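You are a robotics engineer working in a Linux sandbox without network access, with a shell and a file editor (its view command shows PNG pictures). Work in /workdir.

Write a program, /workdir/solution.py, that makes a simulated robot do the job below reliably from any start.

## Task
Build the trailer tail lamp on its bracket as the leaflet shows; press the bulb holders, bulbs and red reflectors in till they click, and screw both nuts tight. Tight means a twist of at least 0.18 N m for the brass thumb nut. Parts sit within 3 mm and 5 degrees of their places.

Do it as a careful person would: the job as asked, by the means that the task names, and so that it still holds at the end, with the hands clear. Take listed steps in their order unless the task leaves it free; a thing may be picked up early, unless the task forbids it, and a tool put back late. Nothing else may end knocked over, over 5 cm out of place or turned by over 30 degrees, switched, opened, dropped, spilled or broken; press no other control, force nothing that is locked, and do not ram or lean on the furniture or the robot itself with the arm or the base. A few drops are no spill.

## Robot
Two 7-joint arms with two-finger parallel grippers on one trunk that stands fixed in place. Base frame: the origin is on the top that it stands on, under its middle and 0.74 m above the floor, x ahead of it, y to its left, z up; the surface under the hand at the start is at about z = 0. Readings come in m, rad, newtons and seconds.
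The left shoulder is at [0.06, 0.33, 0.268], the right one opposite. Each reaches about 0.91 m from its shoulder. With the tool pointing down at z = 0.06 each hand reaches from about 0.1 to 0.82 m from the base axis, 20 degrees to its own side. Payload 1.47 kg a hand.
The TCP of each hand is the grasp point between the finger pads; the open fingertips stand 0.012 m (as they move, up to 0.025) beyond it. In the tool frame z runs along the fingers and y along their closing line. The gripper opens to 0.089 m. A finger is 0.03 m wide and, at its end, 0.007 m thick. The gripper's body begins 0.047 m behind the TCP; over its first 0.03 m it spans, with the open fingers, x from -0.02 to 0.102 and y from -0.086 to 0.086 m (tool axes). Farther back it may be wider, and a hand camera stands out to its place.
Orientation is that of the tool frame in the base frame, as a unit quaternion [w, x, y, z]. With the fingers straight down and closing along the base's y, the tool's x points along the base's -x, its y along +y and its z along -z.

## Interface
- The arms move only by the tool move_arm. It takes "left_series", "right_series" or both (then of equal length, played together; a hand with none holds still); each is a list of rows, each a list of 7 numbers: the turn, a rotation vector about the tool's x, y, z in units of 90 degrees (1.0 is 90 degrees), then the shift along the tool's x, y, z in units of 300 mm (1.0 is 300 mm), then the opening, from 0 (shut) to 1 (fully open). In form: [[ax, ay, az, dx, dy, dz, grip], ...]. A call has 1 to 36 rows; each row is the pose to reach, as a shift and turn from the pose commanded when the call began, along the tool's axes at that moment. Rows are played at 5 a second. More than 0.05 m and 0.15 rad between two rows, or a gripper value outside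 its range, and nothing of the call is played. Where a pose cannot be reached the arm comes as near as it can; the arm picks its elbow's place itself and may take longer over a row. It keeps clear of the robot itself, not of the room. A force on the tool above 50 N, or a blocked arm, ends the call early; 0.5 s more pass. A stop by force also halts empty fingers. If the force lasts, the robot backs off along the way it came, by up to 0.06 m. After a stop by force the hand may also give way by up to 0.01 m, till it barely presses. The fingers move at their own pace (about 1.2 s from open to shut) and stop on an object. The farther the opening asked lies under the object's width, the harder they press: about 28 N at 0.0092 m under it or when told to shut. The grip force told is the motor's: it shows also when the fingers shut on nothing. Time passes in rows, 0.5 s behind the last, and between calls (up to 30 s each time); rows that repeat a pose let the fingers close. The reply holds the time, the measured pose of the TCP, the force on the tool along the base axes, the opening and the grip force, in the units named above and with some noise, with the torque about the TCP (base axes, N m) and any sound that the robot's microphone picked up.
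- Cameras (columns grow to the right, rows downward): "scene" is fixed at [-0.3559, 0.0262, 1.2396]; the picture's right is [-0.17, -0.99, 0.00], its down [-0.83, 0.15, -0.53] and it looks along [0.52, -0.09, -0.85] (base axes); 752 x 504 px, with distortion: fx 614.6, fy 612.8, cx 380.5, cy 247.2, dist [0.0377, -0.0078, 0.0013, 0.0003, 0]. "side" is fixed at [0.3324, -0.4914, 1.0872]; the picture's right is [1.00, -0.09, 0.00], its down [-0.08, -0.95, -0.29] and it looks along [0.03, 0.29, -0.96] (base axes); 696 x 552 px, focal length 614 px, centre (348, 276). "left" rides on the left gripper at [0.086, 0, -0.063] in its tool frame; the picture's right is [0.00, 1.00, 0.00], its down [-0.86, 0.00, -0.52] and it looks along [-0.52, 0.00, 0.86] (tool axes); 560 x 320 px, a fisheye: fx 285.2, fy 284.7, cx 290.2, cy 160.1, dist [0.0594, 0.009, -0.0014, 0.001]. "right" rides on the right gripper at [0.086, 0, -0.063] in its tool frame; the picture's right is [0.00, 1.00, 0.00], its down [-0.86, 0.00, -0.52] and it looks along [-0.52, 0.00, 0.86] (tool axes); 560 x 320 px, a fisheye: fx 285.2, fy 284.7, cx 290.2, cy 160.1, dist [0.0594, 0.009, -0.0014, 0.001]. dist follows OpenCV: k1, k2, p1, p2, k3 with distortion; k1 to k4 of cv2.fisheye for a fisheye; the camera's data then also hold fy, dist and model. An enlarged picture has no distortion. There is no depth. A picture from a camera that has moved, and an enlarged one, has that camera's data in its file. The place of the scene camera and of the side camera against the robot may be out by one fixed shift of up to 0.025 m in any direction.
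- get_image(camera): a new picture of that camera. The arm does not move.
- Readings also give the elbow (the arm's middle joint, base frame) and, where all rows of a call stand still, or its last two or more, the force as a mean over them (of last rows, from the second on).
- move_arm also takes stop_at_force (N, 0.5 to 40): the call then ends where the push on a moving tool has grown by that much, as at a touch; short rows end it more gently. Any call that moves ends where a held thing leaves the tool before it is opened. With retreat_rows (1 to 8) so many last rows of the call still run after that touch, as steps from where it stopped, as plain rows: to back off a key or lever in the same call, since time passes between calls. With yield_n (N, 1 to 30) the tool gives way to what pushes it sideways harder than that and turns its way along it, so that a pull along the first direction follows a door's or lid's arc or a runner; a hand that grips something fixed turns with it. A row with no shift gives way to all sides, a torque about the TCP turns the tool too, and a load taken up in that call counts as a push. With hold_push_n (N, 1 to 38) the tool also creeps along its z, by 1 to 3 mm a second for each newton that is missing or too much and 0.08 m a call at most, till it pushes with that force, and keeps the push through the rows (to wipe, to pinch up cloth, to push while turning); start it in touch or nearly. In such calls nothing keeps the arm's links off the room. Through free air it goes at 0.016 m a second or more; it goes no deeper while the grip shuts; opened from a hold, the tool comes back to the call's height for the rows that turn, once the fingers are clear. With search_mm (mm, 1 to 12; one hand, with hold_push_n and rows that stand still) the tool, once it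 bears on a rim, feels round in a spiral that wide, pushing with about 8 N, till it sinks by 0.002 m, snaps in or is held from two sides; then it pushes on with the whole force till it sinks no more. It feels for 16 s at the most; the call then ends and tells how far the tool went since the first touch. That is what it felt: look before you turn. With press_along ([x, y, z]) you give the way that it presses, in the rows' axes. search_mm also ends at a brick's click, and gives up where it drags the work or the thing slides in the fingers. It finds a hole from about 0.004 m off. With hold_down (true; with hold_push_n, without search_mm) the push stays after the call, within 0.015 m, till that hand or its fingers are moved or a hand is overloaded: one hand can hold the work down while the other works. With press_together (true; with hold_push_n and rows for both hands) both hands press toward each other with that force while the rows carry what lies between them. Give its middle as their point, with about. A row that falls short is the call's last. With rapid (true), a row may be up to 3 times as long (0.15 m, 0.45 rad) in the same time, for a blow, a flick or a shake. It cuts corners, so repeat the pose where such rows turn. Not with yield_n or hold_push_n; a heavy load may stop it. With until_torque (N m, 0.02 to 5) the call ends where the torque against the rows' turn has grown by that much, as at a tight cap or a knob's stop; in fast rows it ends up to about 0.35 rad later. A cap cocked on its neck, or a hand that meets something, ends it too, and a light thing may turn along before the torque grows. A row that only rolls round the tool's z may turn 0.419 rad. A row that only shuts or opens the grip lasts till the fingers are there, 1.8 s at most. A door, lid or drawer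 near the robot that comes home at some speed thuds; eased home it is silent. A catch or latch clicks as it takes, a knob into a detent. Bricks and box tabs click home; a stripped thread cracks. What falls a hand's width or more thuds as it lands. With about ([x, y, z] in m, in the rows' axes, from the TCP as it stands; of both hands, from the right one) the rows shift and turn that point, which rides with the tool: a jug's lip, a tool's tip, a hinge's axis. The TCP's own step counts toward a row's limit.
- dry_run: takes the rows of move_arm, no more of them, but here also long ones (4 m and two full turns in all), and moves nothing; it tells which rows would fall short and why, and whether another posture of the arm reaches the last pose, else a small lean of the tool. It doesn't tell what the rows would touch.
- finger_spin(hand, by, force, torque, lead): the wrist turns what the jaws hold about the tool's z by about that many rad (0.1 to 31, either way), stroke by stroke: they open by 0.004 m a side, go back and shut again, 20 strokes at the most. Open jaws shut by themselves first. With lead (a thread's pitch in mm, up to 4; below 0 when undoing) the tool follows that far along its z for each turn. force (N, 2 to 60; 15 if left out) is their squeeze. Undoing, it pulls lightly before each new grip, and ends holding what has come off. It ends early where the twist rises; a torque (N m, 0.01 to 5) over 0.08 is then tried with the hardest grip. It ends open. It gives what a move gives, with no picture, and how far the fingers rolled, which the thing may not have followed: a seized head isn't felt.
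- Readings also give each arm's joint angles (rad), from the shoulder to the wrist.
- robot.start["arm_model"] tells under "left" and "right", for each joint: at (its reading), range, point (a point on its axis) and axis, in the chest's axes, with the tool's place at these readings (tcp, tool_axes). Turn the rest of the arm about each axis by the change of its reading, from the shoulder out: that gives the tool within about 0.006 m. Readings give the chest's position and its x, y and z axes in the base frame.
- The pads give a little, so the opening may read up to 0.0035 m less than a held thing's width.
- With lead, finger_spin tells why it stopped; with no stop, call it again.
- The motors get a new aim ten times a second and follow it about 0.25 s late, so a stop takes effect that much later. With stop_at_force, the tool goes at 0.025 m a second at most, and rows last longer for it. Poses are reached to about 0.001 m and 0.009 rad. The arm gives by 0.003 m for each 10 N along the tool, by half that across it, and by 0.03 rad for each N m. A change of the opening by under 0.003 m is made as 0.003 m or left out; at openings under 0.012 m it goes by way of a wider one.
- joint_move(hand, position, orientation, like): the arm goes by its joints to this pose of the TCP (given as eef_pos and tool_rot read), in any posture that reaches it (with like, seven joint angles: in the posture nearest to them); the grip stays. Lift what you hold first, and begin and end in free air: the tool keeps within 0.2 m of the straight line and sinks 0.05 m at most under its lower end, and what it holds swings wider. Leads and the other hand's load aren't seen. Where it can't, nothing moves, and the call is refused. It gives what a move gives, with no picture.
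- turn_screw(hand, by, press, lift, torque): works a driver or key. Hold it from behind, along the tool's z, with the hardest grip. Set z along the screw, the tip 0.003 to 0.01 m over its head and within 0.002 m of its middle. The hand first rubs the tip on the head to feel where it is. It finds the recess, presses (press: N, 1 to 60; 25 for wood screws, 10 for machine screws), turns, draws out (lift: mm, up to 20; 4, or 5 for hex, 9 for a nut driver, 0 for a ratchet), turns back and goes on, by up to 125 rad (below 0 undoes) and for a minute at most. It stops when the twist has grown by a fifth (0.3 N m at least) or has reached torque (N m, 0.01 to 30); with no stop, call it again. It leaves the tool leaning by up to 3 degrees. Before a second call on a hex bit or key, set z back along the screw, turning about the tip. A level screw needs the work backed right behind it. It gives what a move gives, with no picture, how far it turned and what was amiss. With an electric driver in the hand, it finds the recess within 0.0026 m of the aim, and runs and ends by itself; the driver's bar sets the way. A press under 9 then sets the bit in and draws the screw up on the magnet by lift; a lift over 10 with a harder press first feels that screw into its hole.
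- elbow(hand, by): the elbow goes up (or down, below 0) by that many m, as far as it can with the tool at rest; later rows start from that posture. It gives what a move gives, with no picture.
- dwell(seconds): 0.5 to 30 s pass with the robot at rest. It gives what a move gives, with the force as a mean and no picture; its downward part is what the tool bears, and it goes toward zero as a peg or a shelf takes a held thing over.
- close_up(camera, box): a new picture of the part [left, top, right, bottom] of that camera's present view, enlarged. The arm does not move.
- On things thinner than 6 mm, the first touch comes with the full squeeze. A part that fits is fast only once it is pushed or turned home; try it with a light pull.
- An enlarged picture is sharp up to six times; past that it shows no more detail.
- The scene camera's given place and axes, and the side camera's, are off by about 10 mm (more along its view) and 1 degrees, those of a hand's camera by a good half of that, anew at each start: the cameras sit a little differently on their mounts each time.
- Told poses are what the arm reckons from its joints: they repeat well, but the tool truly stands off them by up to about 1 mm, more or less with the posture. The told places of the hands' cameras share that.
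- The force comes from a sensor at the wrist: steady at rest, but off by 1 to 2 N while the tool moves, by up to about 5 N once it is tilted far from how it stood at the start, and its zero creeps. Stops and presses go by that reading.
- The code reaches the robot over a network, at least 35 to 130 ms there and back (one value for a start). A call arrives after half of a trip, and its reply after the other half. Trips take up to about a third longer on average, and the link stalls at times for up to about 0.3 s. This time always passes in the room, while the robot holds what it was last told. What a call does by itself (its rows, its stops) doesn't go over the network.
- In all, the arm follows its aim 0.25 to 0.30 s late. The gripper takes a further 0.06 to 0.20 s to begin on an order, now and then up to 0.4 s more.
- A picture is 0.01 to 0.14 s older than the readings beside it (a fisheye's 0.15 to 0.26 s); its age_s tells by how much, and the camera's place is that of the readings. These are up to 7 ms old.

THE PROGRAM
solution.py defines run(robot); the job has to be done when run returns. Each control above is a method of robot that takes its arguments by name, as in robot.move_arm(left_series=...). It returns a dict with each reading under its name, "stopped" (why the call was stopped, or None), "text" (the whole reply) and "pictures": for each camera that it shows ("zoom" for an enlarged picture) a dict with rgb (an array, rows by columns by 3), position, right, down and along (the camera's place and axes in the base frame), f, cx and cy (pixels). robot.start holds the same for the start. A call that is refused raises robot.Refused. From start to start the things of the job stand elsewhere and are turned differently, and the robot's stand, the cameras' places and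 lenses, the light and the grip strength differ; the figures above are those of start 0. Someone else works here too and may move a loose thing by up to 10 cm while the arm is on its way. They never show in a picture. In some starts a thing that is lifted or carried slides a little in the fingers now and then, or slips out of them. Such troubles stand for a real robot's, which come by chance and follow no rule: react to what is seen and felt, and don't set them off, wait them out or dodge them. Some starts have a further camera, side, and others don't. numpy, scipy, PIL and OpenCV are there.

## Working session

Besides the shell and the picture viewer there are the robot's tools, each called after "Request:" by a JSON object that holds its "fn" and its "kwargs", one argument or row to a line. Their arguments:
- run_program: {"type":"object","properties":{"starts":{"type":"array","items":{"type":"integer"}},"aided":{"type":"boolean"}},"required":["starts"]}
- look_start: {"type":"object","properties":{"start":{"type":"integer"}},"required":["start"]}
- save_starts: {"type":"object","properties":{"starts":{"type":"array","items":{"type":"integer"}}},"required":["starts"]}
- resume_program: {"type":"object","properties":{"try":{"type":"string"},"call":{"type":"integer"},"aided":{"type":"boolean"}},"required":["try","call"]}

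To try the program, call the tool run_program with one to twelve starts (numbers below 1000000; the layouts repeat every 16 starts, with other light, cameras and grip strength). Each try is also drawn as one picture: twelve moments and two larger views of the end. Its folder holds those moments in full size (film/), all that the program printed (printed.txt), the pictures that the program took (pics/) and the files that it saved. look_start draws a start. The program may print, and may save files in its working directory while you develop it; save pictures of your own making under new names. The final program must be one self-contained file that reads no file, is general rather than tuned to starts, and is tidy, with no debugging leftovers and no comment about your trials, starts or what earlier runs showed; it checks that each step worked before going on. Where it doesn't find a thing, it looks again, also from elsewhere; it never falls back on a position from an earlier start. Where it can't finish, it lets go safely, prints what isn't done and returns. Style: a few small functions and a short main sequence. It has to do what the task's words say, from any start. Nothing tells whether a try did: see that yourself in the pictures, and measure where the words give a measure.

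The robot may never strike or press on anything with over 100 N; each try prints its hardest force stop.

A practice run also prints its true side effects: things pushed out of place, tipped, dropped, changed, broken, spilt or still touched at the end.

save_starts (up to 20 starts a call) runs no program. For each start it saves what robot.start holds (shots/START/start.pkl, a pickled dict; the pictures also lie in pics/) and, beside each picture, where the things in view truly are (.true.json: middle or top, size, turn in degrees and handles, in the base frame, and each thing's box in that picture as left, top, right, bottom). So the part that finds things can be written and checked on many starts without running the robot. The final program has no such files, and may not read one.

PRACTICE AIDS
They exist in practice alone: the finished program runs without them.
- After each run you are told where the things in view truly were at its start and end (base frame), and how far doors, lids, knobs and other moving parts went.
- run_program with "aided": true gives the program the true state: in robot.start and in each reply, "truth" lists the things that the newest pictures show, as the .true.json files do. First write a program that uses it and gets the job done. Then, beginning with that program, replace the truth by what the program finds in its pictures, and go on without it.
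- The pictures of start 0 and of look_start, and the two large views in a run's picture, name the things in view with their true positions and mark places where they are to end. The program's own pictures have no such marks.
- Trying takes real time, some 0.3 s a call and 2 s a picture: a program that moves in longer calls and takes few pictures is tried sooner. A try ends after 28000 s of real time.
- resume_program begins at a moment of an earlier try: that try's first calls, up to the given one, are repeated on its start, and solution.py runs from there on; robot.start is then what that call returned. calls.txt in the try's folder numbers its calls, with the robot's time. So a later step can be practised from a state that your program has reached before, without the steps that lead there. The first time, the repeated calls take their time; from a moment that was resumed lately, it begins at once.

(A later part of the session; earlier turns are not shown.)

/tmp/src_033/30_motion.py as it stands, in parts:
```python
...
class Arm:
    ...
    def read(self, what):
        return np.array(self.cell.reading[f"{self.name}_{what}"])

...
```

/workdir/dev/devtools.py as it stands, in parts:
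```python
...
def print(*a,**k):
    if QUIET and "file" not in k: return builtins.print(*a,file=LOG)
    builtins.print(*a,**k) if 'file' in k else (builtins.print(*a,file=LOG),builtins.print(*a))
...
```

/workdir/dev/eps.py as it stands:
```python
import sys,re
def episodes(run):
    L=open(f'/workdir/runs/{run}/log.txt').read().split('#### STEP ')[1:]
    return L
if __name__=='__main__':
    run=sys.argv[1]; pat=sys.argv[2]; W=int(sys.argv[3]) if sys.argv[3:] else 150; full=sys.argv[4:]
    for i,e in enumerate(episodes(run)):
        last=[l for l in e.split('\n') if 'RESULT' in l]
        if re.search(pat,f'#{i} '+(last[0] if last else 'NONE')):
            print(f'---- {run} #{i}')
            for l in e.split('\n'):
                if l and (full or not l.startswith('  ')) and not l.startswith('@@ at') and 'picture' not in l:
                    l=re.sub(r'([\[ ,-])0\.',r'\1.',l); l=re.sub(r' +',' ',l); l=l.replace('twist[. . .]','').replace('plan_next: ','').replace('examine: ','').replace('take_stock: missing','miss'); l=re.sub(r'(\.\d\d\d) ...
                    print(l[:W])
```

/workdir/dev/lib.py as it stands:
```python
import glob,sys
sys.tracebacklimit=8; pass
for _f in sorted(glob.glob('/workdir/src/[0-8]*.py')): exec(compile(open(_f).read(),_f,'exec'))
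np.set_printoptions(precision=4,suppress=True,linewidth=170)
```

```bash
cd /workdir/dev; cat rec.py; cat e15.py; cat e13.py | head -60; cat devtools.py
```

```text
exec(open('data.py').read()); import re
def records(d):
    f=open(d+'/rec.pkl','rb'); out=[]
    while 1:
        try: out.append(pickle.load(f))
        except EOFError: return out
def state(d,k=0):
    s=int(d.split('start')[-1]); S=pickle.load(open(f'/workdir/runs/{d}/state{k:02d}.pkl','rb')); c=Cell(Mock(s%16,globals())); c.lamp=Pose(*S['lamp'])
    c.parts=[Part(BRACKET)]+[Part(kind) for kind in [LEAFLET,REST,*FURNITURE,*SMALL_PARTS,WASHER,WASHER]]
    for p,(P,*r) in zip(c.parts,S['parts']): p.pose=P and Pose(*P); p.last_seen,p.handled,p.fast,p.fitted=r
    c.keep_out={"wall": block(c.lamp, (-2, 2), (0.39, 1), (0, 2))}
    for a,(e,rest,resting,asked,aim) in zip(c.arms,S['arms']): a.camera_error=Pose(*e); a.rest,a.resting=rest,True; c.robot.setq(a.name,rest)
    c.reading=dict(c.robot.r)
    for a in c.arms: a.aim=a.pose
    return c
exec(open('/workdir/dev/e13.py').read().split('def run(')[0])
QUIET.append(1)
def run(robot):
    LIMIT.update(total=90000,step=90000)
    c=world(robot,'016_start38'); F=open('dry.pkl','wb'); peg=np.array([.1535,-.370,.008]); L,R=c.arms
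    def tool(yaw,lean): 
        t=downward([0,0,0],yaw,lean); return t.shifted(peg+UP*(.002+.015*abs(np.sin(lean)))-t.R[:,2]*tip_reach(.04))
    def sweep(a,yaw,lean,tag):
        t=tool(yaw,lean); line=[t.shifted([.04,0,.04])]+[t.shifted([x,0,0]) for x in np.linspace(.036,-.032,35)]
        txt=dry(a,line,.049); pickle.dump(dict(tag=tag,arm=a.name,q=a.joints,other=a.other.joints,yaw=yaw,lean=lean,line=[(p.p,p.R) for p in line],text=txt),F); F.flush()
    def goto(a,t,want):
        q,_=a.postures([t]); q=q[[want(x) for x in q]]; q=q[np.argsort(a.awkwardness(q))]
        for x in q[:3]:
            if a.travel(x,3): return True
        log('cannot go'); return False
    L.set_fingers(.049); R.set_fingers(.049)
    for q0 in (None,.5,1.4):
        if q0 is not None: R.rest=R.rest.copy(); R.rest[0]=q0; R.resting=False
        for side in (0,1):
            if goto(L,tool(np.pi*side,.5 if side else -.5).shifted([.05,0,.08]),lambda x:True):
                for lean in (.2,.3,.4,.5,.6):
                    for yaw in np.arange(-.5,.3,.125): sweep(L,yaw+np.pi*side,lean if side else -lean,q0)
    for yaw0 in around(6):
        if goto(R,tool(yaw0,0).shifted([.06,0,.1]),lambda x:abs(x[4])>2):
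            for lean in (-.3,-.15,0,.15,.3):
                for yaw in yaw0+np.array([-.39,-.13,.13,.39]): sweep(R,yaw,lean,'fold')
import re
def world(robot,d):
    d='/workdir/runs/'+d; c=Cell(robot); c.n=0; c.lamp=Pose(*pickle.load(open(d+'/cal.pkl','rb'))['lamp'])
    c.parts=[Part(BRACKET,c.lamp)]+[Part(k) for k in [LEAFLET,REST,*FURNITURE,*SMALL_PARTS,WASHER,WASHER]]
    for p,(n,P) in zip(c.parts,pickle.load(open(d+'/stock.pkl','rb'))): p.pose=P and Pose(*P)
    c.keep_out={"wall": block(c.lamp, (-2, 2), (0.39, 1), (0, 2))}
    for a in c.arms: a.choose_rest()
    return c
def dry(a,poses,opening):
    rows=[[*(turn_vector(a.aim.R.T@g.R)/(np.pi/2)),*((g.p-a.aim.p)@a.aim.R/.3),opening/FULL_OPEN] for g in poses]
    try: return a.cell.robot.dry_run(**{a.name+'_series':np.array(rows).tolist()})['text']
    except a.cell.robot.Refused as e: return 'REFUSED '+str(e)
def run(robot):
    LIMIT.update(total=90000,step=90000)
    c=world(robot,'016_start38'); rng=np.random.default_rng(1); F=open('dry.pkl','wb'); foot=np.array([.06,-.33,0]); t0=time.time()
    for k in range(36):
        a=c.arms[k>=18]
        while 1:
            bearing=rng.uniform(-.3,1.2) if k<18 else rng.uniform(-1.3,.6); yaw=rng.uniform(-np.pi,np.pi); lean=rng.choice([0,.3,.6,.9,1.1])*rng.choice([-1,1])
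            t=downward(foot+level(bearing)*.2+UP*.14,yaw,lean)
            if lean and t.R[:,2]@level(bearing)>-.3*np.sin(abs(lean)): continue
            n,cost,q=reach(a,[t.shifted(-UP*.02)],[UP*.02],(.049,),[])
            if len(n) and cost.min()<2.5: break
        opening=rng.choice([.016,.049]); a.set_fingers(opening)
        try:
            if not a.travel(q[np.argmin(cost)],2): continue
        except Trouble as e: log(e); continue
        for j in range(14):
            z=rng.choice([.025,.035,.05,.08,.11]); y=yaw+rng.uniform(-.35,.35); l=lean+rng.uniform(-.15,.15); b=bearing+rng.uniform(-.2,.2); o=opening if j<11 else .089
            line=[downward(foot+level(b)*r+UP*z,y,l) for r in [.2,*np.linspace(.16,.075,35)]]
            txt=dry(a,line,o); pickle.dump(dict(arm=a.name,q=a.joints,opening=opening,asked=o,line=[(p.p,p.R) for p in line],text=txt),F); F.flush()
            if j==0: log(k,a.name,round(time.time()-t0),re.sub(r'(, \d+){3,}','..',txt))
        a.shunned=a.shunned[:1]
# ---- dev tools
import json, time, pickle, sys
from PIL import Image
np.set_printoptions(precision=4,suppress=True,linewidth=170)
LOG=open('log.txt','w',buffering=1)
def log(*a): print(*a,file=LOG)
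_call=Cell.call
def _logged(self,control,**a):
    self.n=getattr(self,'n',0)+1
    try: r=_call(self,control,**a)
    except Exception as e:
        log(f'  [{self.n}] {control} REFUSED {e}',{k:np.round(v,3).tolist() for k,v in a.items() if k in('position','like')}); raise
    if r.get('truth'): self.truth=r['truth']
    h=a.get('hand') or ('left' if 'left_series' in a else 'right')
    std=('clock','left_eef','left_tool','left_contact','left_wrist','left_gripper','left_joint','left_elbow','right_eef','right_tool','right_contact','right_wrist','right_gripper','right_joint','right_elbow','chest','left joints','right joints','truth','stops so far','left_mean','right_mean')
    extra=' | '.join(l for l in r['text'].split('\n') if not l.startswith(std))
    extra=extra.replace('; the commanded pose now lies on the row\'s line, as far along as the tool got','').replace('the force on the tool changed by as much as was asked','FORCE').replace('; the commanded pose is now the measured one','')
    if 'left_eef_pos' in r and (control!='dwell' or extra):
        o={k:v for k,v in a.items() if not k.endswith('series') and k not in('hand','position','orientation','like','press_along')}
        log(f"  [{self.n}] {r['clock']:.0f}s {control[:5]} {h[0]} {o or ''} p{r[h+'_eef_pos']} F{r[h+'_contact_force']} w{r[h+'_gripper_width']} {extra}".replace(', ',','))
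    elif control=='dry_run' and 'short' in r['text']: log(f'  [{self.n}] dry',r['text'])
    return r
Cell.call=_logged
_view=View.__init__
TAG=['']
def _saved(self,arm,point,angle):
    _view(self,arm,point,angle); c=arm.cell; self.name=f'v{c.n:04d}{TAG[0]}'
    Image.fromarray(self.rgb.astype(np.uint8)).save(self.name+'.png')
    d={k:getattr(self,k) for k in('f','centre','balls')}
    d.update(arm=arm.name,point=np.array(point),told=(self.told.p,self.told.R),tool=(self.tool.p,self.tool.R),error=(arm.camera_error.p,arm.camera_error.R),reading={k:v for k,v in c.reading.items() if k not in('pictures','text','arm_model','truth')},lamp=c.lamp and (c.lamp.p,c.lamp.R))
    d['world']=[(p.pose and (p.pose.p,p.pose.R),p.last_seen,p.handled,p.fast,p.fitted) for p in c.parts]; d['truth']=getattr(c,'truth',None)
    pickle.dump(d,open(self.name+'.pkl','wb')); log('  picture',self.name)
View.__init__=_saved
def revive(robot,s=8):
    """after a resume: give robot.start an arm model and readings"""
    st=pickle.load(open(f'/workdir/shots/{s}/start.pkl','rb'))
    if 'left_eef_pos' not in robot.start: robot.start.update({k:v for k,v in robot.dwell(seconds=.5).items() if k!='pictures'})
    robot.start['arm_model']=robot.start.get('arm_model') or st['arm_model']; robot.start['pictures']=st['pictures']
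import builtins
QUIET=[]
def print(*a,**k):
    if QUIET and "file" not in k: return builtins.print(*a,file=LOG)
    builtins.print(*a,**k) if 'file' in k else (builtins.print(*a,file=LOG),builtins.print(*a))
def _trace(name,show):
    f=globals()[name]
    def g(*a,**k):
        t=time.process_time()
        try: r=f(*a,**k)
        except Exception as e:
            log(f'{name} raised {type(e).__name__}: {e}'); raise
        s=show(r,*a,**k)
        if s: log(f'{name}: {s}'+(f' [{time.process_time()-t:.0f}s cpu]' if time.process_time()-t>3 else ''))
        return r
    globals()[name]=g
def _pp(p): return 'None' if not p else f'{p.p} yaw{p.yaw:.3f} tilt{p.tilt:.3f}'
def _stock(r,cell,views):
    pickle.dump([(str(p),p.pose and (p.pose.p,p.pose.R)) for p in cell.parts],open(f'stock{cell.n:04d}.pkl','wb'))
    return 'missing '+', '.join(str(p) for p in cell.parts if not p.pose)+' | hunches '+', '.join(f'{k.name} {s:.2f} {m[:2].round(3)}' for s,k,m in cell.hunches)
_trace('take_stock',_stock)
_trace('survey',lambda r,cell:'lamp '+_pp(cell.lamp)+''.join(f'\n    {p}: {p.middle} yaw{p.pose.yaw:.2f}' for p in cell.parts if p.pose))
_trace('calibrate',lambda r,arm,*a:f'{arm.name} {_pp(r)} err {arm.camera_error.p} {turn_vector(arm.camera_error.R)}')
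_trace('plan_next',lambda r,cell,part,step,whim:f'== {part} {"FIT" if r[1] else "RELAY"} {r[0].arm.name} cost{r[0].cost:.1f} slants {slant(r[0].source@r[0].hold):.2f} {slant(r[0].target@r[0].hold):.2f} open{r[0].opening:.3f} twist{turn_vector(r[0].grab.R@r[0].hold.R.T).round(2)} from {r[0].source.p} to {r[0].target.p} hold {r[0].hold.p}')
_trace('examine',lambda r,views,kind,pose,*a,**k:'pick_up' in(sys._getframe(2).f_code.co_name,sys._getframe(3).f_code.co_name*(sys._getframe(2).f_code.co_name[0]=='<')) and r[0]>.3 and f'{views[0].name} {kind.name} {r[0]:.2f} moved {((r[1].p-pose.p)*1000).round(1)} -> {_pp(r[1])}')
_trace('lamp_in',lambda r,view,b:f'shift {(r.p-view.arm.cell.lamp.p)*1000} yaw {r.yaw-view.arm.cell.lamp.yaw:.4f} tilt {r.tilt:.4f}')
_cs=check_seat
def check_seat(arm,part,step):
    global examine
    e=examine; L=[]
    def examine(views,*a): r=e(views,*a); L.append((views[0].name,r[0])); return r
    try: _cs(arm,part,step)
    finally: examine=e
    log('check_seat:',part,{n:[round(float(s),2) for m,s in L if m==n] for n,_ in L},part.pose and ((step.seat(arm.cell.lamp).inverse()@part.pose.p*1000).round(1),round(part.pose.tilt,3)),'fast' if part.fast else '')
_cl=check_load
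def check_load(arm,doubt=0):
    b=arm.in_hand; v=_cl(arm,doubt); a=arm.in_hand; pickle.dump((str(arm.load),(b.p,b.R),(a.p,a.R)),open(v.name+'.hand','wb'))
    log(f'check_load: {v.name} shift {((a.p-b.p)*1000).round(1)} turn {turn_vector(a.R@b.R.T).round(3)} edges {match_edges(v,arm.load.kind.shape,arm.pose@a,.0005,())[2].mean():.2f}'); return v
_inst=install
def install(cell,step):
    log(f'#### STEP {STEPS.index(step)} {step.kind.name} at call {cell.n} clock {cell.reading["clock"]:.0f}')
    pickle.dump(dict(n=cell.n,lamp=(cell.lamp.p,cell.lamp.R),keep=list(cell.keep_out),parts=[(p.pose and (p.pose.p,p.pose.R),p.last_seen,p.handled,p.fast,p.fitted) for p in cell.parts],
        arms=[((a.camera_error.p,a.camera_error.R),a.rest,a.resting,a.asked,(a.aim.p,a.aim.R)) for a in cell.arms]),open(f'state{STEPS.index(step):02d}.pkl','wb'))
    return _inst(cell,step)
def load_state(robot,d,k,fresh=False):
    """a Cell as it was at the beginning of step k of the run in folder d"""
    if not fresh: revive(robot,int(d.split('start')[-1])%16)
    S=pickle.load(open(f'/workdir/runs/{d}/state{k:02d}.pkl','rb')); c=Cell(robot); c.n=0 if fresh else S['n']; c.lamp=Pose(*S['lamp'])
    c.parts=[Part(BRACKET)]+[Part(kind) for kind in [LEAFLET,REST,*FURNITURE,*SMALL_PARTS,WASHER,WASHER]]
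    for p,(P,*r) in zip(c.parts,S['parts']): p.pose=P and Pose(*P); p.last_seen,p.handled,p.fast,p.fitted=r
    c.keep_out={"wall": block(c.lamp, (-2, 2), (0.39, 1), (0, 2))}
    for a,(e,rest,resting,asked,aim) in zip(c.arms,S['arms']):
        a.camera_error=Pose(*e)
        if not fresh: a.rest,a.resting,a.asked,a.aim=rest,resting,asked,Pose(*aim)
    if fresh:
        for a in c.arms: a.choose_rest()
    return c
def which_start(robot,dirs):
    for d in dirs:
        st=pickle.load(open(f'/workdir/shots/{int(d.split("start")[-1])}/start.pkl','rb'))
        if np.allclose(st['left_eef_pos']+st['right_eef_pos'],robot.start['left_eef_pos']+robot.start['right_eef_pos'],atol=.002): return d
class Watchdog(BaseException): pass
LIMIT=dict(total=3400,step=1100,since=0)
_call2=Cell.call
def _watched(self,control,**a):
    t=self.reading['clock']
    if t>LIMIT['total'] or t>LIMIT['since']+LIMIT['step']: raise Watchdog()
    return _call2(self,control,**a)
Cell.call=_watched
_inst2=install
def install(cell,step):
    LIMIT['since']=cell.reading['clock']; return _inst2(cell,step)
_run=run
def run(robot):
    try: _run(robot)
    except Watchdog: print('WATCHDOG')
REC=open('rec.pkl','wb'); _call3=Cell.call
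def _recorded(self,control,**a):
    J=lambda: {h:(self.reading[h+'_joint angles'],self.reading[h+'_gripper_width']) for h in('left','right')}
    before=J(); text='REFUSED'
    try: r=_call3(self,control,**a); text=r['text']; return r
    finally:
        if control not in('dwell','close_up'): pickle.dump(dict(n=self.n,control=control,hand=a.get('hand') or ('left' if 'left_series' in a else 'right'),args={k:v for k,v in a.items() if not k.endswith('series')},before=before,after=J(),text=text),REC); REC.flush()
Cell.call=_recorded
```

```bash
cd /workdir/dev; export OMP_NUM_THREADS=1 OPENBLAS_NUM_THREADS=1; timeout 100 python3 eps.py 033_start113 "#19" 200 full | cut -c1-300 | grep -v "joint [lr] p" | sed -n 1,70p; ls ../runs | tr '\n' ' '
```

```text
---- 033_start113 #19
19 reflector at call 985 clock 2200
== reflector FIT right cost3.6 slants .39 .39 open0.058  from [.490 .144 .001 ] to [ .154 -.370 .008 ]
 [986] 2230s move_ r p[.328,-.476,.692] F[-.4,-2.6,-.4] w0.057 
v0994 reflector .75 -> [.491 .145 .000] yaw0.524 tilt0.000
 [995] 2245s move_ r p[.477,.136,.076] F[-1.1,-2.1,.1] w0.057 
 [996] 2245s move_ r p[.477,.137,.075] F[-1.2,-1.8,.1] w0.057 
 [997] 2248s move_ r {'stop_at_force': 5} p[.494,.146,.029] F[-1.1,-1.9,.0] w0.057 
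 [998] 2251s move_ r p[.494,.147,.029] F[-1.3,-1.6,.1] w0.040 
 [999] 2252s move_ r p[.494,.146,.09] F[-1.0,-2.0,.1] w0.040 
 [1000] joint_move REFUSED it found no way there; nothing moved {'position': [.357, -.076, .813], 'like': [1.264, -.581, -.648, 1.871, -1.247, -.546, -.321]}
 [1004] joint_move REFUSED it found no way there; nothing moved {'position': [.264, -.344, .15], 'like': [1.063, .4, -1.442, 2.348, -2.738, -1.193, 2.849]}
check_load: v1010 shift [ .1 -.2 .3] turn [-. . .] edges .49
lamp_in: shift [ .610 .378 -.154] yaw -.000 tilt .000
 [1011] 2270s move_ r p[.157,-.371,.067] F[-.1,-.9,1.1] w0.040 right hand out of reach,approached as far as the arm can: row 3 (row 3: the arm would meet the robot's body; short by .009 m and .0 rad)
the right arm cannot get there; trying again
 [1012] 2271s move_ l p[.328,.477,.692] F[.9,-.6,-2.7] w0.015 
 [1013] 2272s move_ r p[.164,-.375,.092] F[-.5,-.9,.7] w0.040 
 [1016] joint_move REFUSED it found no way there; nothing moved {'position': [.405, .157, .121], 'like': [1.248, .429, -.51, 2.067, -1.479, -.243, -.57]}
 [1018] joint_move REFUSED it found no way there; nothing moved {'position': [.405, .157, .121], 'like': [1.248, .429, -.51, 2.067, -1.479, -.243, -.57]}
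 [1020] joint_move REFUSED it found no way there; nothing moved {'position': [.405, .157, .121], 'like': [1.248, .429, -.51, 2.067, -1.479, -.243, -.57]}
 [1023] joint_move REFUSED it found no way there; nothing moved {'position': [.493, .145, .09], 'like': [.789, .54, .058, 1.852, -.384, .401, -2.504]}
 [1024] joint_move REFUSED it found no way there; nothing moved {'position': [.484, .168, .124], 'like': [1.005, .483, -.211, 1.951, -.956, .083, -1.517]}
check_load: v1030 shift [ . -. -.] turn [-. -.002 -. ] edges .54
 [1031] 2292s move_ r p[.493,.146,.049] F[-1.1,-2.1,-.3] w0.040 
 [1032] 2296s move_ r {'stop_at_force': 2.5} p[.494,.146,.029] F[-1.2,-2.1,.2] w0.040 stopped in row 18 (right hand): FORCE
 [1033] 2298s move_ r p[.493,.146,.029] F[-1.0,-2.2,-.1] w0.048 
 [1034] 2299s move_ r p[.492,.145,.089] F[-1.2,-2.1,-.2] w0.048 
== reflector FIT right cost3.8 slants .39 .39 open0.058  from [.490 .144 .001 ] to [ .154 -.370 .008 ]
 [1035] 2328s move_ r p[.492,.145,.090] F[-1.4,-2.0,-.1] w0.058 
v1038 reflector .73 -> [.491 .144 .000] yaw0.524 tilt0.000
v1038 reflector .72 -> [.491 .144 .000] yaw-.000 tilt0.000
v1038 reflector .41 -> [.485 .140 .019] yaw0.562 tilt1.577
v1038 reflector .32 -> [.485 .143 .02 ] yaw0.969 tilt1.632
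v1038 reflector .38 -> [.468 .132 .019] yaw0.606 tilt1.270
v1038 reflector .30 -> [.467 .127 .02 ] yaw0.214 tilt1.449
v1038 reflector .39 -> [.490 .143 .02 ] yaw0.664 tilt1.625
v1038 reflector .30 -> [.467 .127 .02 ] yaw0.218 tilt1.442
 [1039] 2332s move_ r p[.477,.137,.075] F[-1.2,-1.9,.0] w0.058 
 [1040] 2335s move_ r {'stop_at_force': 5} p[.494,.146,.030] F[-1.2,-2.2,-.1] w0.058 
 [1041] 2335s move_ r p[.494,.146,.029] F[-1.2,-2.1,.1] w0.058 
 [1042] 2337s move_ r p[.493,.145,.029] F[-1.0,-2.2,.0] w0.040 
 [1043] 2339s move_ r p[.493,.146,.09] F[-1.1,-1.9,-.3] w0.040 
the right arm finds no way; trying again
 [1044] 2345s move_ l p[.328,.476,.692] F[1.2,-.5,-2.9] w0.015 
 [1045] 2346s move_ r p[.470,.131,.095] F[-1.1,-1.9,-.4] w0.040 
check_load: v1048 shift [ .1 -.5 .3] turn [ . .002 -. ] edges .56
 [1049] 2350s move_ r p[.491,.146,.049] F[-1.3,-2.0,-.3] w0.040 
 [1050] 2354s move_ r {'stop_at_force': 2.5} p[.492,.146,.029] F[-1.0,-2.1,.3] w0.040 stopped in row 18 (right hand): FORCE
 [1051] 2356s move_ r p[.492,.146,.029] F[-1.2,-2.2,-.2] w0.048 
 [1052] 2357s move_ r p[.493,.145,.089] F[-1.1,-1.8,.0] w0.048 
== reflector FIT right cost7.1 slants .39 .39 open0.058  from [.490 .144 .001 ] to [ .154 -.370 .008 ]
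 [1053] 2388s move_ r p[.493,.145,.089] F[-1.1,-2.2,-.2] w0.058 
v1056 reflector .74 -> [.490 .145 .000] yaw0.262 tilt0.000
v1056 reflector .72 -> [.490 .145 .000] yaw0.000 tilt0.000
v1056 reflector .41 -> [.483 .142 .019] yaw-2.825 tilt1.562
v1056 reflector .33 -> [.478 .146 .02 ] yaw0.748 tilt1.576
v1056 reflector .41 -> [.465 .135 .019] yaw0.224 tilt1.289
 [1057] 2393s move_ r p[.475,.141,.076] F[-1.2,-2.3,-.2] w0.058 
 [1058] 2393s move_ r p[.473,.14,.075] F[-1.3,-2.4,-.2] w0.058 
 [1059] 2394s move_ r p[.474,.141,.075] F[-1.3,-2.6,-.4] w0.058 
 [1060] 2397s move_ r {'stop_at_force': 5} p[.493,.145,.029] F[-1.2,-2.3,-.2] w0.058 
 [1061] 2398s move_ r p[.492,.146,.029] F[-1.3,-2.3,-.3] w0.058 
 [1062] 2399s move_ r p[.493,.145,.030] F[-1.2,-2.4,-.3] w0.058 
 [1063] 2400s move_ r p[.493,.145,.03] F[-1.2,-2.6,-.2] w0.039 
 [1064] 2402s move_ r p[.492,.145,.089] F[-1.3,-2.5,-.5] w0.039 
 [1065] joint_move REFUSED it found no way there; nothing moved {'position': [.315, .087, .096], 'like': [1.162, .174, -.301, 2.376, -1.737, -.044, -.164]}
 [1067] joint_move REFUSED it found no way there; nothing moved {'position': [.315, .087, .096], 'like': [1.162, .174, -.301, 2.376, -1.737, -.044, -.164]}
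 [1070] joint_move REFUSED it found no way there; nothing moved {'position': [.284, -.071, .179], 'like': [1.426, -.166, -1.146, 2.533, -2.247, -.705, .999]}
 [1071] joint_move REFUSED it found no way there; nothing moved {'position': [.323, .012, .146], 'like': [1.279, .003, -.708, 2.454, -1.998, -.372, .422]}
002_start0 004_start24 005_start24 006_start24 007_start8 008_start8 009_start8 010_start8 011_start8 012_start8 013_start8 014_start8 015_start0 015_start1 016_start34 016_start35 016_start36 016_start37 016_start38 016_start39 016_start41 016_start43 016_start44 016_start45 016_start46 016_start47 017_start15 017_start2 017_start4 017_start8 018_start2 018_start8 019_start1 020_start48 020_start50 020_start51 020_start53 020_start56 021_start2 021_start5 021_start8 022_start38 023_start64 023_start65 023_start67 023_start68 023_start70 023_start73 023_start74 023_start75 023_start76 023_start77 023_start78 023_start79 024_start80 024_start81 024_start83 024_start84 024_start88 024_start89 025_start38 026_start100 026_start101 026_start102 026_start105 026_start108 026_start96 026_start97 026_start99 027_start100 028_start100 029_start99 030_start105 031_start100 032_start100 033_start112 033_start113 033_start114 033_start115 033_start116 033_start117 033_start118 033_start119 033_start121 033_start123 033_start124 033_start125 
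```

```bash
cd /workdir/dev; export OMP_NUM_THREADS=1 OPENBLAS_NUM_THREADS=1; ls -la dry*.pkl ../runs/*/dry.pkl 2>/dev/null; for d in ../runs/0*; do if [ -f $d/log.txt ]; then if grep -q "STEP 19" $d/log.txt; then s=${d##*start}; m=$((s%16)); if [ $m = 1 -o $m = 6 ]; then echo $d; sed -n '/STEP 18/,$p' $d/log.txt | grep -E "plan_next|STEP|trying|Stopped|built" | cut -c1-220; fi; fi; fi; done; cat data.py | head -80
```

```text
-rw-r--r-- 1 agent agent 3085248 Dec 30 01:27 ../runs/022_start38/dry.pkl
-rw-r--r-- 1 agent agent  287803 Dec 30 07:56 ../runs/025_start38/dry.pkl
-rw-r--r-- 1 agent agent  751575 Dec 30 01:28 dry_samples.pkl
../runs/024_start81
#### STEP 18 reflector at call 78 clock 148
plan_next: == reflector FIT left cost0.7 slants 0.00 0.00 open0.058 twist[0. 0. 0.] from [0.4904 0.1446 0.0019] to [ 0.1536 -0.1309  0.008 ] hold [0.     0.     0.0254]
the fingers did not close on the reflector; trying again
plan_next: == reflector FIT left cost0.6 slants 0.00 0.00 open0.058 twist[0. 0. 0.] from [0.4732 0.1942 0.0019] to [ 0.1536 -0.1309  0.008 ] hold [0.     0.     0.0254]
plan_next: == reflector RELAY left cost2.8 slants 0.98 0.59 open0.058 twist[0. 0. 0.] from [0.4738 0.195  0.0139] to [0.405  0.2038 0.02  ] hold [-0.0121  0.     -0.0135] [8s cpu]
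plan_next: == reflector FIT left cost0.7 slants 0.00 0.00 open0.058 twist[0. 0. 0.] from [0.4737 0.1944 0.0002] to [ 0.1536 -0.1309  0.008 ] hold [0.     0.     0.0254]
plan_next: == reflector RELAY left cost2.9 slants 0.98 0.59 open0.058 twist[0. 0. 0.] from [0.4735 0.1945 0.0138] to [0.3719 0.276  0.02  ] hold [-0.0121  0.     -0.0135] [28s cpu]
plan_next: == reflector FIT left cost0.7 slants 0.00 0.00 open0.058 twist[0. 0. 0.] from [0.4739 0.1944 0.0002] to [ 0.1536 -0.1309  0.008 ] hold [0.     0.     0.0254]
plan_next: == reflector RELAY left cost2.9 slants 0.98 0.59 open0.058 twist[0. 0. 0.] from [0.4735 0.195  0.0138] to [0.405  0.2038 0.02  ] hold [-0.0121  0.     -0.0135] [10s cpu]
plan_next: == reflector FIT left cost0.6 slants 0.00 0.00 open0.058 twist[0. 0. 0.] from [0.4737 0.1944 0.0002] to [ 0.1536 -0.1309  0.008 ] hold [0.     0.     0.0254]
plan_next: == reflector RELAY right cost3.0 slants 0.98 0.59 open0.058 twist[0. 0. 0.] from [0.4735 0.1946 0.0138] to [0.3622 0.2663 0.02  ] hold [-0.0121  0.     -0.0135] [34s cpu]
#### STEP 16 nut at call 140 clock 310
plan_next: == nut FIT left cost0.4 slants 0.00 0.00 open0.044 twist[0. 0. 0.] from [0.2697 0.0888 0.0012] to [ 0.2196 -0.1307  0.066 ] hold [0.     0.     0.0309]
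the nut slipped out of the fingers; trying again
plan_next: == nut FIT left cost0.1 slants 0.00 0.00 open0.044 twist[0. 0. 0.] from [ 0.2761  0.1135 -0.0019] to [ 0.2196 -0.1307  0.066 ] hold [0.     0.     0.0309]
plan_next raised Stuck: no arm can take the nut from where it lies
#### STEP 17 nut at call 163 clock 347
plan_next: == nut FIT right cost1.4 slants 0.00 0.00 open0.044 twist[0. 0. 0.] from [ 0.3341 -0.2292  0.0008] to [ 0.2204 -0.3707  0.066 ] hold [0.     0.     0.0309] [8s cpu]
the nut slipped out of the fingers; trying again
plan_next raised Stuck: no arm can take the nut from where it lies
#### STEP 19 reflector at call 185 clock 387
plan_next raised Stuck: no arm can take the reflector from where it lies
#### STEP 5 cup at call 185 clock 387
plan_next: == cup FIT right cost1.0 slants 0.20 0.20 open0.069 twist[0. 0. 0.] from [ 0.3276 -0.3925  0.0009] to [ 0.22   -0.2507  0.021 ] hold [0.0033 0.     0.035 ]
#### STEP 0 gasket at call 205 clock 446
plan_next: == gasket FIT right cost0.9 slants 0.20 0.20 open0.078 twist[0. 0. 0.] from [ 0.2027 -0.0244  0.0124] to [ 0.22   -0.2507  0.019 ] hold [-0.0016  0.      0.0204]
#### STEP 14 washer at call 226 clock 476
plan_next: == washer FIT right cost0.4 slants 0.20 0.20 open0.040 twist[0. 0. 0.] from [0.0914 0.0667 0.0191] to [ 0.2196 -0.1307  0.058 ] hold [0.0004 0.     0.025 ]
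the washer slipped out of the fingers; trying again
plan_next: == washer RELAY right cost1.8 slants 0.20 0.20 open0.040 twist[0. 0. 0.] from [ 0.1469 -0.0003  0.0165] to [ 0.3296 -0.1103  0.    ] hold [0.0065 0.     0.0277] [13s cpu]
the fingers did not close on the washer; trying again
#### STEP 1 orange holder at call 281 clock 575
plan_next: == orange holder FIT right cost1.6 slants 0.20 0.20 open0.042 twist[0. 0. 0.] from [-0.0445 -0.1889 -0.0011] to [ 0.2198 -0.1887  0.0115] hold [0.0053 0.     0.0434] [4s cpu]
#### STEP 11 red lens at call 314 clock 626
plan_next: == red lens FIT right cost4.4 slants 0.59 0.59 open0.061 twist[0. 0. 0.] from [-0.0391 -0.3891 -0.0015] to [ 0.22   -0.2507  0.0405] hold [-0.0142  0.      0.0403] [8s cpu]
#### STEP 10 orange lens at call 336 clock 670
plan_next: == orange lens FIT right cost1.0 slants 0.20 0.20 open0.061 twist[0. 0. 0.] from [ 0.1969 -0.5659  0.002 ] to [ 0.2198 -0.1887  0.0405] hold [0.0033 0.     0.0381]
#### STEP 13 cover at call 359 clock 704
plan_next: == cover FIT right cost1.5 slants 0.20 0.20 open0.078 twist[0. 0. 0.] from [ 0.2202 -0.4753  0.0008] to [ 0.22   -0.2507  0.021 ] hold [0.0086 0.     0.0354]
the cover slipped out of the fingers; trying again
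plan_next: == cover FIT right cost2.5 slants 0.20 0.20 open0.078 twist[0. 0. 0.] from [ 0.2204 -0.4444 -0.0018] to [ 0.22   -0.2507  0.021 ] hold [-0.0037  0.      0.0355]
#### STEP 7 orange bulb at call 410 clock 776
plan_next: == orange bulb RELAY right cost2.4 slants 0.79 0.79 open0.037 twist[0. 0. 0.] from [0.1952 0.1156 0.0126] to [0.229  0.0694 0.    ] hold [-0.0209  0.      0.0406] [6s cpu]
the orange bulb slipped out of the fingers; trying again
plan_next: == orange bulb RELAY right cost3.0 slants 1.03 0.59 open0.037 twist[0. 0. 0.] from [0.3604 0.0648 0.0093] to [0.5289 0.1103 0.    ] hold [-0.0204  0.      0.0373] [7s cpu]
plan_next: == orange bulb FIT left cost0.6 slants 0.00 0.00 open0.037 twist[0. 0. 0.] from [0.5289 0.1103 0.    ] to [ 0.2198 -0.1887  0.0255] hold [0.     0.     0.0515]
#### STEP 4 cup at call 478 clock 896
plan_next: == cup FIT right cost1.3 slants 0.20 0.20 open0.069 twist[0. 0. 0.] from [ 0.4006 -0.6529  0.0014] to [ 0.2198 -0.1887  0.021 ] hold [0.0033 0.     0.035 ]
the cup slipped out of the fingers; trying again
plan_next: == cup RELAY right cost3.2 slants 0.98 0.59 open0.069 twist[0. 0. 0.] from [ 0.3926 -0.6494  0.0252] to [ 0.4226 -0.6635  0.0255] hold [-0.0105  0.     -0.0018] [30s cpu]
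plan_next: == cup FIT right cost4.2 slants 0.98 0.59 open0.073 twist[ 0.2 -0.   0. ] from [ 0.4226 -0.6635  0.0255] to [ 0.2198 -0.1887  0.021 ] hold [-0.0024  0.      0.0372]
plan_next: == cup RELAY right cost4.3 slants 0.59 0.98 open0.069 twist[ 0.  -0.  -0.2] from [ 0.4023 -0.6776  0.0255] to [ 0.4114 -0.67    0.    ] hold [-0.0115  0.      0.0273] [19s cpu]
plan_next: == cup FIT right cost1.0 slants 0.20 0.20 open0.069 twist[0. 0. 0.] from [ 0.4114 -0.67    0.    ] to [ 0.2198 -0.1887  0.021 ] hold [0.0033 0.     0.035 ]
plan_next: == cup RELAY right cost3.1 slants 0.59 0.98 open0.069 twist[0. 0. 0.] from [ 0.4113 -0.6706  0.0261] to [ 0.3173 -0.4791  0.0255] hold [-0.0018  0.     -0.0032] [25s cpu]
plan_next: == cup FIT right cost1.2 slants 0.20 0.20 open0.069 twist[0. 0. 0.] from [ 0.4109 -0.6682  0.0004] to [ 0.2198 -0.1887  0.021 ] hold [0.0033 0.     0.035 ]
#### STEP 6 cup at call 568 clock 1115
plan_next: == cup FIT right cost0.9 slants 0.00 0.00 open0.069 twist[0. 0. 0.] from [ 0.0581 -0.6676  0.0019] to [ 0.2202 -0.3127  0.021 ] hold [0.     0.     0.0325]
the cup slipped out of the fingers; trying again
plan_next: == cup FIT right cost3.3 slants 0.98 0.59 open0.069 twist[0. 0. 0.] from [ 0.2844 -0.5306  0.0255] to [ 0.2202 -0.3127  0.021 ] hold [-0.0024  0.      0.0372]
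plan_next: == cup RELAY right cost2.4 slants 0.41 0.39 open0.069 twist[0. 0. 0.] from [ 0.2789 -0.3547  0.0295] to [ 0.3366 -0.3016  0.0255] hold [-0.0032  0.      0.0117] [39s cpu]
plan_next: == cup FIT left cost5.0 slants 1.00 0.59 open0.069 twist[0.  0.  0.2] from [ 0.2326 -0.3935  0.0395] to [ 0.2202 -0.3127  0.021 ] hold [-0.0107  0.      0.0371] [5s cpu]
plan_next: == cup RELAY right cost2.3 slants 0.31 0.39 open0.069 twist[0. 0. 0.] from [ 0.291  -0.3639  0.0295] to [ 0.3372 -0.459   0.0255] hold [-0.0032  0.      0.0117] [35s cpu]
plan_next: == cup FIT right cost7.2 slants 0.96 0.59 open0.076 twist[ 0.35  0.   -0.  ] from [ 0.2406 -0.3613  0.0295] to [ 0.2202 -0.3127  0.021 ] hold [-0.0161  0.      0.0371] [4s cpu]
plan_next: == cup FIT right cost3.3 slants 0.90 0.59 open0.069 twist[0. 0. 0.] from [ 0.2257 -0.3821  0.0295] to [ 0.2202 -0.3127  0.021 ] hold [-0.0024  0.      0.0372]
plan_next: == cup FIT right cost4.5 slants 0.82 0.59 open0.073 twist[ 0.2 -0.   0. ] from [ 0.2195 -0.3675  0.0395] to [ 0.2202 -0.3127  0.021 ] hold [-0.0024  0.      0.0372] [4s cpu]
plan_next: == cup FIT right cost3.3 slants 1.07 0.39 open0.069 twist[0. 0. 0.] from [ 0.2326 -0.3812  0.0295] to [ 0.2202 -0.3127  0.021 ] hold [0.0021 0.     0.0366]
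#### STEP 12 white lens at call 639 clock 1314
plan_next: == white lens FIT right cost1.0 slants 0.20 0.20 open0.061 twist[0. 0. 0.] from [ 0.2344 -0.6925  0.0014] to [ 0.2202 -0.3127  0.0405] hold [0.0033 0.     0.0381] [4s cpu]
the white lens slipped out of the fingers; trying again
plan_next: == white lens FIT right cost1.1 slants 0.20 0.20 open0.061 twist[0. 0. 0.] from [ 0.2826 -0.66    0.0027] to [ 0.2202 -0.3127  0.0405] hold [0.0033 0.     0.0381]
#### STEP 15 washer at call 677 clock 1381
plan_next: == washer FIT right cost1.1 slants 0.00 0.00 open0.040 twist[0. 0. 0.] from [0.0942 0.1168 0.0189] to [ 0.2204 -0.3707  0.058 ] hold [0.     0.     0.0225]
the washer slipped out of the fingers; trying again
plan_next: == washer RELAY right cost2.6 slants 0.00 0.00 open0.040 twist[0. 0. 0.] from [0.0996 0.0947 0.0062] to [0.229  0.0694 0.    ] hold [0.     0.     0.0255] [22s cpu]
the fingers met something beside the washer; trying again
plan_next: == washer RELAY right cost2.8 slants 0.00 0.00 open0.040 twist[0. 0. 0.] from [0.0994 0.0946 0.0061] to [ 0.3296 -0.1103  0.    ] hold [0.     0.     0.0255] [17s cpu]
the fingers met something beside the washer; trying again
plan_next: == washer RELAY right cost2.7 slants 0.00 0.00 open0.040 twist[0. 0. 0.] from [0.0982 0.0941 0.0062] to [ 0.3296 -0.1103  0.    ] hold [0.     0.     0.0255] [19s cpu]
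the fingers met something beside the washer; trying again
plan_next: == washer RELAY right cost2.6 slants 0.00 0.00 open0.040 twist[0. 0. 0.] from [0.0998 0.0946 0.0062] to [0.229  0.0694 0.    ] hold [0.     0.     0.0255] [18s cpu]
the fingers met something beside the washer; trying again
plan_next: == washer RELAY right cost3.2 slants 0.20 0.20 open0.040 twist[0. 0. 0.] from [0.0997 0.0944 0.0069] to [ 0.3296 -0.1103  0.    ] hold [0.0065 0.     0.0277] [20s cpu]
the fingers met something beside the washer; trying again
plan_next: == washer RELAY right cost3.3 slants 0.00 0.00 open0.040 twist[0. 0. 0.] from [0.0994 0.0935 0.0066] to [0.229  0.0694 0.    ] hold [0.     0.     0.0255] [21s cpu]
the fingers met something beside the washer; trying again
plan_next: == washer RELAY right cost3.1 slants 0.00 0.00 open0.040 twist[0. 0. 0.] from [0.0991 0.0901 0.0068] to [0.229  0.0694 0.    ] hold [0.     0.     0.0255] [18s cpu]
the fingers met something beside the washer; trying again
plan_next: == washer RELAY right cost3.8 slants 0.00 0.00 open0.040 twist[0. 0. 0.] from [0.0982 0.0901 0.006 ] to [ 0.3296 -0.1103  0.    ] hold [0.     0.     0.0255] [19s cpu]
the fingers met something beside the washer; trying again
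#### STEP 8 red bulb at call 801 clock 1692
plan_next: == red bulb RELAY left cost5.4 slants 0.40 1.18 open0.037 twist[ 0.  -0.  -0.2] from [ 0.168  -0.1704  0.0139] to [ 0.3301 -0.2703  0.    ] hold [-0.0257  0.      0.0333] [14s cpu]
the red bulb slipped out of the fingers; trying again
plan_next: == red bulb RELAY left cost5.9 slants 0.40 1.18 open0.049 twist[-0.35 -0.   -0.  ] from [ 0.1562 -0.1593  0.0132] to [0.229  0.0694 0.    ] hold [-0.0215  0.      0.0331] [14s cpu]
the red bulb slipped out of the fingers; trying again
plan_next: == red bulb RELAY left cost5.3 slants 0.60 0.98 open0.044 twist[ 0.2 -0.  -0. ] from [-0.0745 -0.0488  0.01  ] to [ 0.3296 -0.1103  0.    ] hold [-0.0218  0.      0.0372] [21s cpu]
plan_next: == red bulb RELAY left cost3.8 slants 0.67 0.79 open0.037 twist[0. 0. 0.] from [-0.0775 -0.0582  0.01  ] to [ 0.3296 -0.1103  0.    ] hold [-0.0191  0.      0.0395] [22s cpu]
plan_next: == red bulb FIT right cost4.4 slants 0.90 0.39 open0.037 twist[0. 0. 0.] from [-0.0795 -0.0666  0.0073] to [ 0.22   -0.2507  0.0255] hold [-0.0083  0.      0.0554] [4s cpu]
plan_next: == red bulb RELAY right cost5.7 slants 0.44 1.18 open0.044 twist[0.2 0.  0. ] from [-0.0739 -0.046   0.0088] to [0.3482 0.3098 0.    ] hold [-0.0237  0.      0.0292] [19s cpu]
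plan_next: == red bulb FIT right cost1.5 slants 0.00 0.00 open0.037 twist[0. 0. 0.] from [0.3482 0.3098 0.    ] to [ 0.22   -0.2507  0.0255] hold [0.     0.     0.0515] [6s cpu]
#### STEP 3 white holder at call 924 clock 1992
plan_next: == white holder FIT right cost0.9 slants 0.00 0.00 open0.042 twist[0. 0. 0.] from [ 0.3272 -0.1819 -0.0009] to [ 0.2202 -0.3127  0.0115] hold [0.     0.     0.0409]
#### STEP 2 red holder at call 957 clock 2036
plan_next: == red holder FIT right cost1.0 slants 0.00 0.00 open0.042 twist[0. 0. 0.] from [0.3632 0.1176 0.0001] to [ 0.22   -0.2507  0.0115] hold [0.     0.     0.0409]
the red holder slipped out of the fingers; trying again
plan_next: == red holder RELAY right cost2.9 slants 0.41 1.18 open0.042 twist[0. 0. 0.] from [0.3997 0.0564 0.0095] to [0.3689 0.0898 0.    ] hold [-0.0217  0.      0.0264] [6s cpu]
plan_next: == red holder FIT right cost1.0 slants 0.00 0.00 open0.042 twist[0. 0. 0.] from [0.3689 0.0898 0.    ] to [ 0.22   -0.2507  0.0115] hold [0.     0.     0.0409]
#### STEP 9 white bulb at call 1010 clock 2127
plan_next: == white bulb RELAY right cost3.3 slants 0.99 0.59 open0.037 twist[0. 0. 0.] from [-0.0555  0.0639  0.0103] to [ 0.3296 -0.1303  0.    ] hold [-0.0189  0.      0.0431] [11s cpu]
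the right arm finds no way; trying again
plan_next: == white bulb RELAY left cost4.1 slants 0.99 0.59 open0.037 twist[0. 0. 0.] from [-0.0555  0.0639  0.0103] to [0.3689 0.0898 0.    ] hold [-0.0189  0.      0.0431] [20s cpu]
the left arm finds no way; trying again
plan_next: == white bulb RELAY right cost4.7 slants 0.99 0.59 open0.037 twist[0. 0. 0.] from [-0.0555  0.0639  0.0103] to [0.3689 0.0898 0.    ] hold [-0.0189  0.      0.0431] [22s cpu]
the right arm finds no way; trying again
plan_next: == white bulb RELAY left cost5.3 slants 0.79 0.79 open0.037 twist[0. 0. 0.] from [-0.0555  0.0639  0.0103] to [0.229  0.0694 0.    ] hold [-0.0209  0.      0.0406] [32s cpu]
plan_next: == white bulb FIT right cost1.9 slants 0.00 0.00 open0.037 twist[0. 0. 0.] from [0.229  0.0694 0.    ] to [ 0.2202 -0.3127  0.0255] hold [0.     0.     0.0515] [8s cpu]
../runs/033_start113
#### STEP 18 reflector at call 938 clock 2114
plan_next: == reflector FIT left cost2.6 slants 0.39 0.39 open0.058 twist[0. 0. 0.] from [0.0811 0.2228 0.0004] to [ 0.1543 -0.1302  0.008 ] hold [0.0028 0.     0.0292] [5s cpu]
#### STEP 19 reflector at call 985 clock 2200
plan_next: == reflector FIT right cost3.6 slants 0.39 0.39 open0.058 twist[0. 0. 0.] from [0.4909 0.144  0.001 ] to [ 0.1542 -0.3702  0.008 ] hold [0.0028 0.     0.0292] [27s cpu]
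the right arm cannot get there; trying again
plan_next: == reflector FIT right cost3.8 slants 0.39 0.39 open0.058 twist[0. 0. 0.] from [0.4909 0.144  0.001 ] to [ 0.1542 -0.3702  0.008 ] hold [0.0028 0.     0.0292] [28s cpu]
the right arm finds no way; trying again
plan_next: == reflector FIT right cost7.1 slants 0.39 0.39 open0.058 twist[0. 0. 0.] from [0.4909 0.144  0.001 ] to [ 0.1542 -0.3702  0.008 ] hold [0.0028 0.     0.0292] [31s cpu]
the right arm cannot get there; trying again
plan_next: == reflector FIT right cost7.7 slants 0.39 0.39 open0.058 twist[0. 0. 0.] from [0.4909 0.144  0.001 ] to [ 0.1542 -0.3702  0.008 ] hold [-0.0097  0.      0.0295] [31s cpu]
the right arm finds no way; trying again
plan_next: == reflector FIT right cost10.3 slants 0.39 0.39 open0.049 twist[0. 0. 0.] from [0.4909 0.144  0.001 ] to [ 0.1542 -0.3702  0.008 ] hold [-0.0097  0.      0.0295] [31s cpu]
the right arm cannot get there; trying again
plan_next: == reflector FIT right cost11.1 slants 0.39 0.39 open0.058 twist[0. 0. 0.] from [0.4909 0.144  0.001 ] to [ 0.1542 -0.3702  0.008 ] hold [0.0028 0.     0.0292] [33s cpu]
the right arm finds no way; trying again
plan_next: == reflector FIT right cost12.4 slants 0.39 0.39 open0.058 twist[0. 0. 0.] from [0.4909 0.144  0.001 ] to [ 0.1542 -0.3702  0.008 ] hold [0.0028 0.     0.0292] [32s cpu]
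the right arm cannot get there; trying again
plan_next: == reflector FIT right cost14.1 slants 0.39 0.39 open0.049 twist[0. 0. 0.] from [0.4909 0.144  0.001 ] to [ 0.1542 -0.3702  0.008 ] hold [0.0028 0.     0.0292] [32s cpu]
the right arm finds no way; trying again
plan_next: == reflector FIT right cost15.9 slants 0.39 0.39 open0.058 twist[0. 0. 0.] from [0.4909 0.144  0.001 ] to [ 0.1542 -0.3702  0.008 ] hold [0.0028 0.     0.0292] [31s cpu]
the right arm finds no way; trying again
Stopped: the reflector cannot be set down. Not fitted: reflector.
../runs/033_start118
#### STEP 18 reflector at call 810 clock 1797
plan_next: == reflector FIT left cost1.6 slants 0.20 0.20 open0.058 twist[0. 0. 0.] from [0.0264 0.1431 0.0004] to [ 0.1545 -0.1296  0.008 ] hold [0.0079 0.     0.0278] [4s cpu]
#### STEP 19 reflector at call 861 clock 1883
plan_next: == reflector FIT right cost3.5 slants 0.39 0.39 open0.058 twist[0. 0. 0.] from [0.2676 0.1588 0.0023] to [ 0.1547 -0.3696  0.008 ] hold [0.0028 0.     0.0292] [29s cpu]
the right arm cannot get there; trying again
plan_next: == reflector FIT right cost3.7 slants 0.39 0.39 open0.058 twist[0. 0. 0.] from [0.2676 0.1588 0.0023] to [ 0.1547 -0.3696  0.008 ] hold [0.0028 0.     0.0292] [28s cpu]
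the right arm finds no way; trying again
Stopped: the reflector cannot be set down. Not fitted: reflector.
"""offline access to saved views"""
import pickle,glob,os,types
from PIL import Image
from util import tile
exec(open('/workdir/dev/lib.py').read())
from mock import Mock
def load_view(c,base,calibrated=False):
    d=pickle.load(open(base+'.pkl','rb')); v=View.__new__(View); v.arm=c.arms[d['arm']=='right']
    v.rgb=np.array(Image.open(base+".png").convert("RGB")); v.f,v.centre,v.balls,v.point=d['f'],d['centre'],d['balls'],d['point']
    v.told,v.tool,v.name,v.d=Pose(*d['told']),Pose(*d['tool']),os.path.basename(base),d
    if calibrated: v.arm.camera_error=Pose(*d['error'])
    v.develop(); return v
def load_run(d):
    s=int(d.split('start')[-1].strip('/')); c=Cell(Mock(s%16,globals())); c.dir=d
    c.views=[load_view(c,f[:-4]) for f in sorted(glob.glob(d+'/v0*.pkl'))]
    if os.path.exists(d+'/truth.pkl'): c.truth=pickle.load(open(d+'/truth.pkl','rb'))
    if os.path.exists(d+'/cal.pkl'):
        k=pickle.load(open(d+'/cal.pkl','rb')); c.lamp=Pose(*k['lamp'])
        for a in c.arms: a.camera_error=Pose(*k[a.name])
    return c
def overlay(v,items,crop=None,size=None,label=None):
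    """items: (shape,pose[,colour]); crop: (point, half size in m)"""
    im=v.rgb.astype(np.uint8).copy(); o=np.zeros(2); k=1.
    if crop is not None:
        h=crop[1]*v.f/np.linalg.norm(crop[0]-v.camera.p); o=v.pixels(np.array(crop[0]))-h; k=size/2/h
        im=cv2.warpAffine(im,np.array([[k,0,-o[0]*k],[0,k,-o[1]*k]]),(size,size),flags=cv2.INTER_CUBIC)
    for it in items:
        sh,pose=it[:2]; P=pose@sh.edges(pose.inverse()@v.camera.p)[0]; P=P[v.sees(P)]
        for u in (v.pixels(P)-o)*k: cv2.circle(im,(int(round(u[0]*16)),int(round(u[1]*16))),13,it[2] if len(it)>2 else (0,255,0),-1,cv2.LINE_AA,4)
    cv2.putText(im,v.name if label is None else label,(2,11),0,.38,(255,0,255),1); return im
RUNS=sorted(glob.glob('/workdir/runs/01[56]_start*'))
def plan(v,F,xs,ys,res,grid=.02,z=0):
    X,Y=np.meshgrid(np.arange(*xs,res),np.arange(ys[1],ys[0],-res)); im=sample(v.rgb,v.pixels(F@np.stack([X,Y,X*0+z],-1))).astype(np.uint8); ov=im.copy()
    for x in np.arange(np.ceil(xs[0]/grid),xs[1]/grid)*grid:
        k=int(round((x-xs[0])/res)); cv2.line(ov,(k,0),(k,9999),(0,255,0),1); cv2.putText(im,'%d'%round(x*1000),(k+1,10),0,.33,(255,0,255),1)
    for y in np.arange(np.ceil(ys[0]/grid),ys[1]/grid)*grid:
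        k=int(round((ys[1]-y)/res)); cv2.line(ov,(0,k),(9999,k),(0,255,0),1); cv2.putText(im,'%d'%round(y*1000),(1,k-1),0,.33,(255,0,255),1)
    return cv2.addWeighted(im,.75,ov,.25,0)
```

```bash
cd /workdir/dev; export OMP_NUM_THREADS=1 OPENBLAS_NUM_THREADS=1; cat > t80.py <<'E'
exec(open('rec.py').read())
f=open('/workdir/runs/025_start38/dry.pkl','rb'); S=[]
while 1:
    try: S.append(pickle.load(f))
    except EOFError: break
print(len(S))
print(S[0]['text'][:600]); print(S[-1]['text'][:600])
E
timeout 100 python3 t80.py; ls t6*.py t7*.py; grep -l "dry.pkl\|dry_samples" *.py
```

```text
100
right hand would fall short: row 25, 26, 27, 28, 29, 30, 31, 32, 33, 34, 35, 36 (row 25: the arm would meet the robot's body; short by 0.004 m and 0.0 rad; no clear posture reaches the last pose from here)
right hand would fall short: row 1, 2, 3, 4, 5, 6, 7, 8, 9, 10, 11, 12, 13, 14, 15, 16, 17, 18, 19, 20, 21, 22, 23, 24, 25, 26, 27, 28, 29, 30, 31, 32, 33, 34, 35, 36 (row 1: the arm would meet the robot's body; short by 0.031 m and 0.244 rad; no clear posture reaches the last pose from here)
t6.py
t60.py
t61.py
t62.py
t63.py
t64.py
t65.py
t66.py
t67.py
t68.py
t69.py
t7.py
t70.py
t71.py
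t72.py
t73.py
t74.py
t75.py
t76.py
t77.py
t78.py
e13.py
e15.py
t36.py
t37.py
t38.py
t57.py
t58.py
t80.py
```

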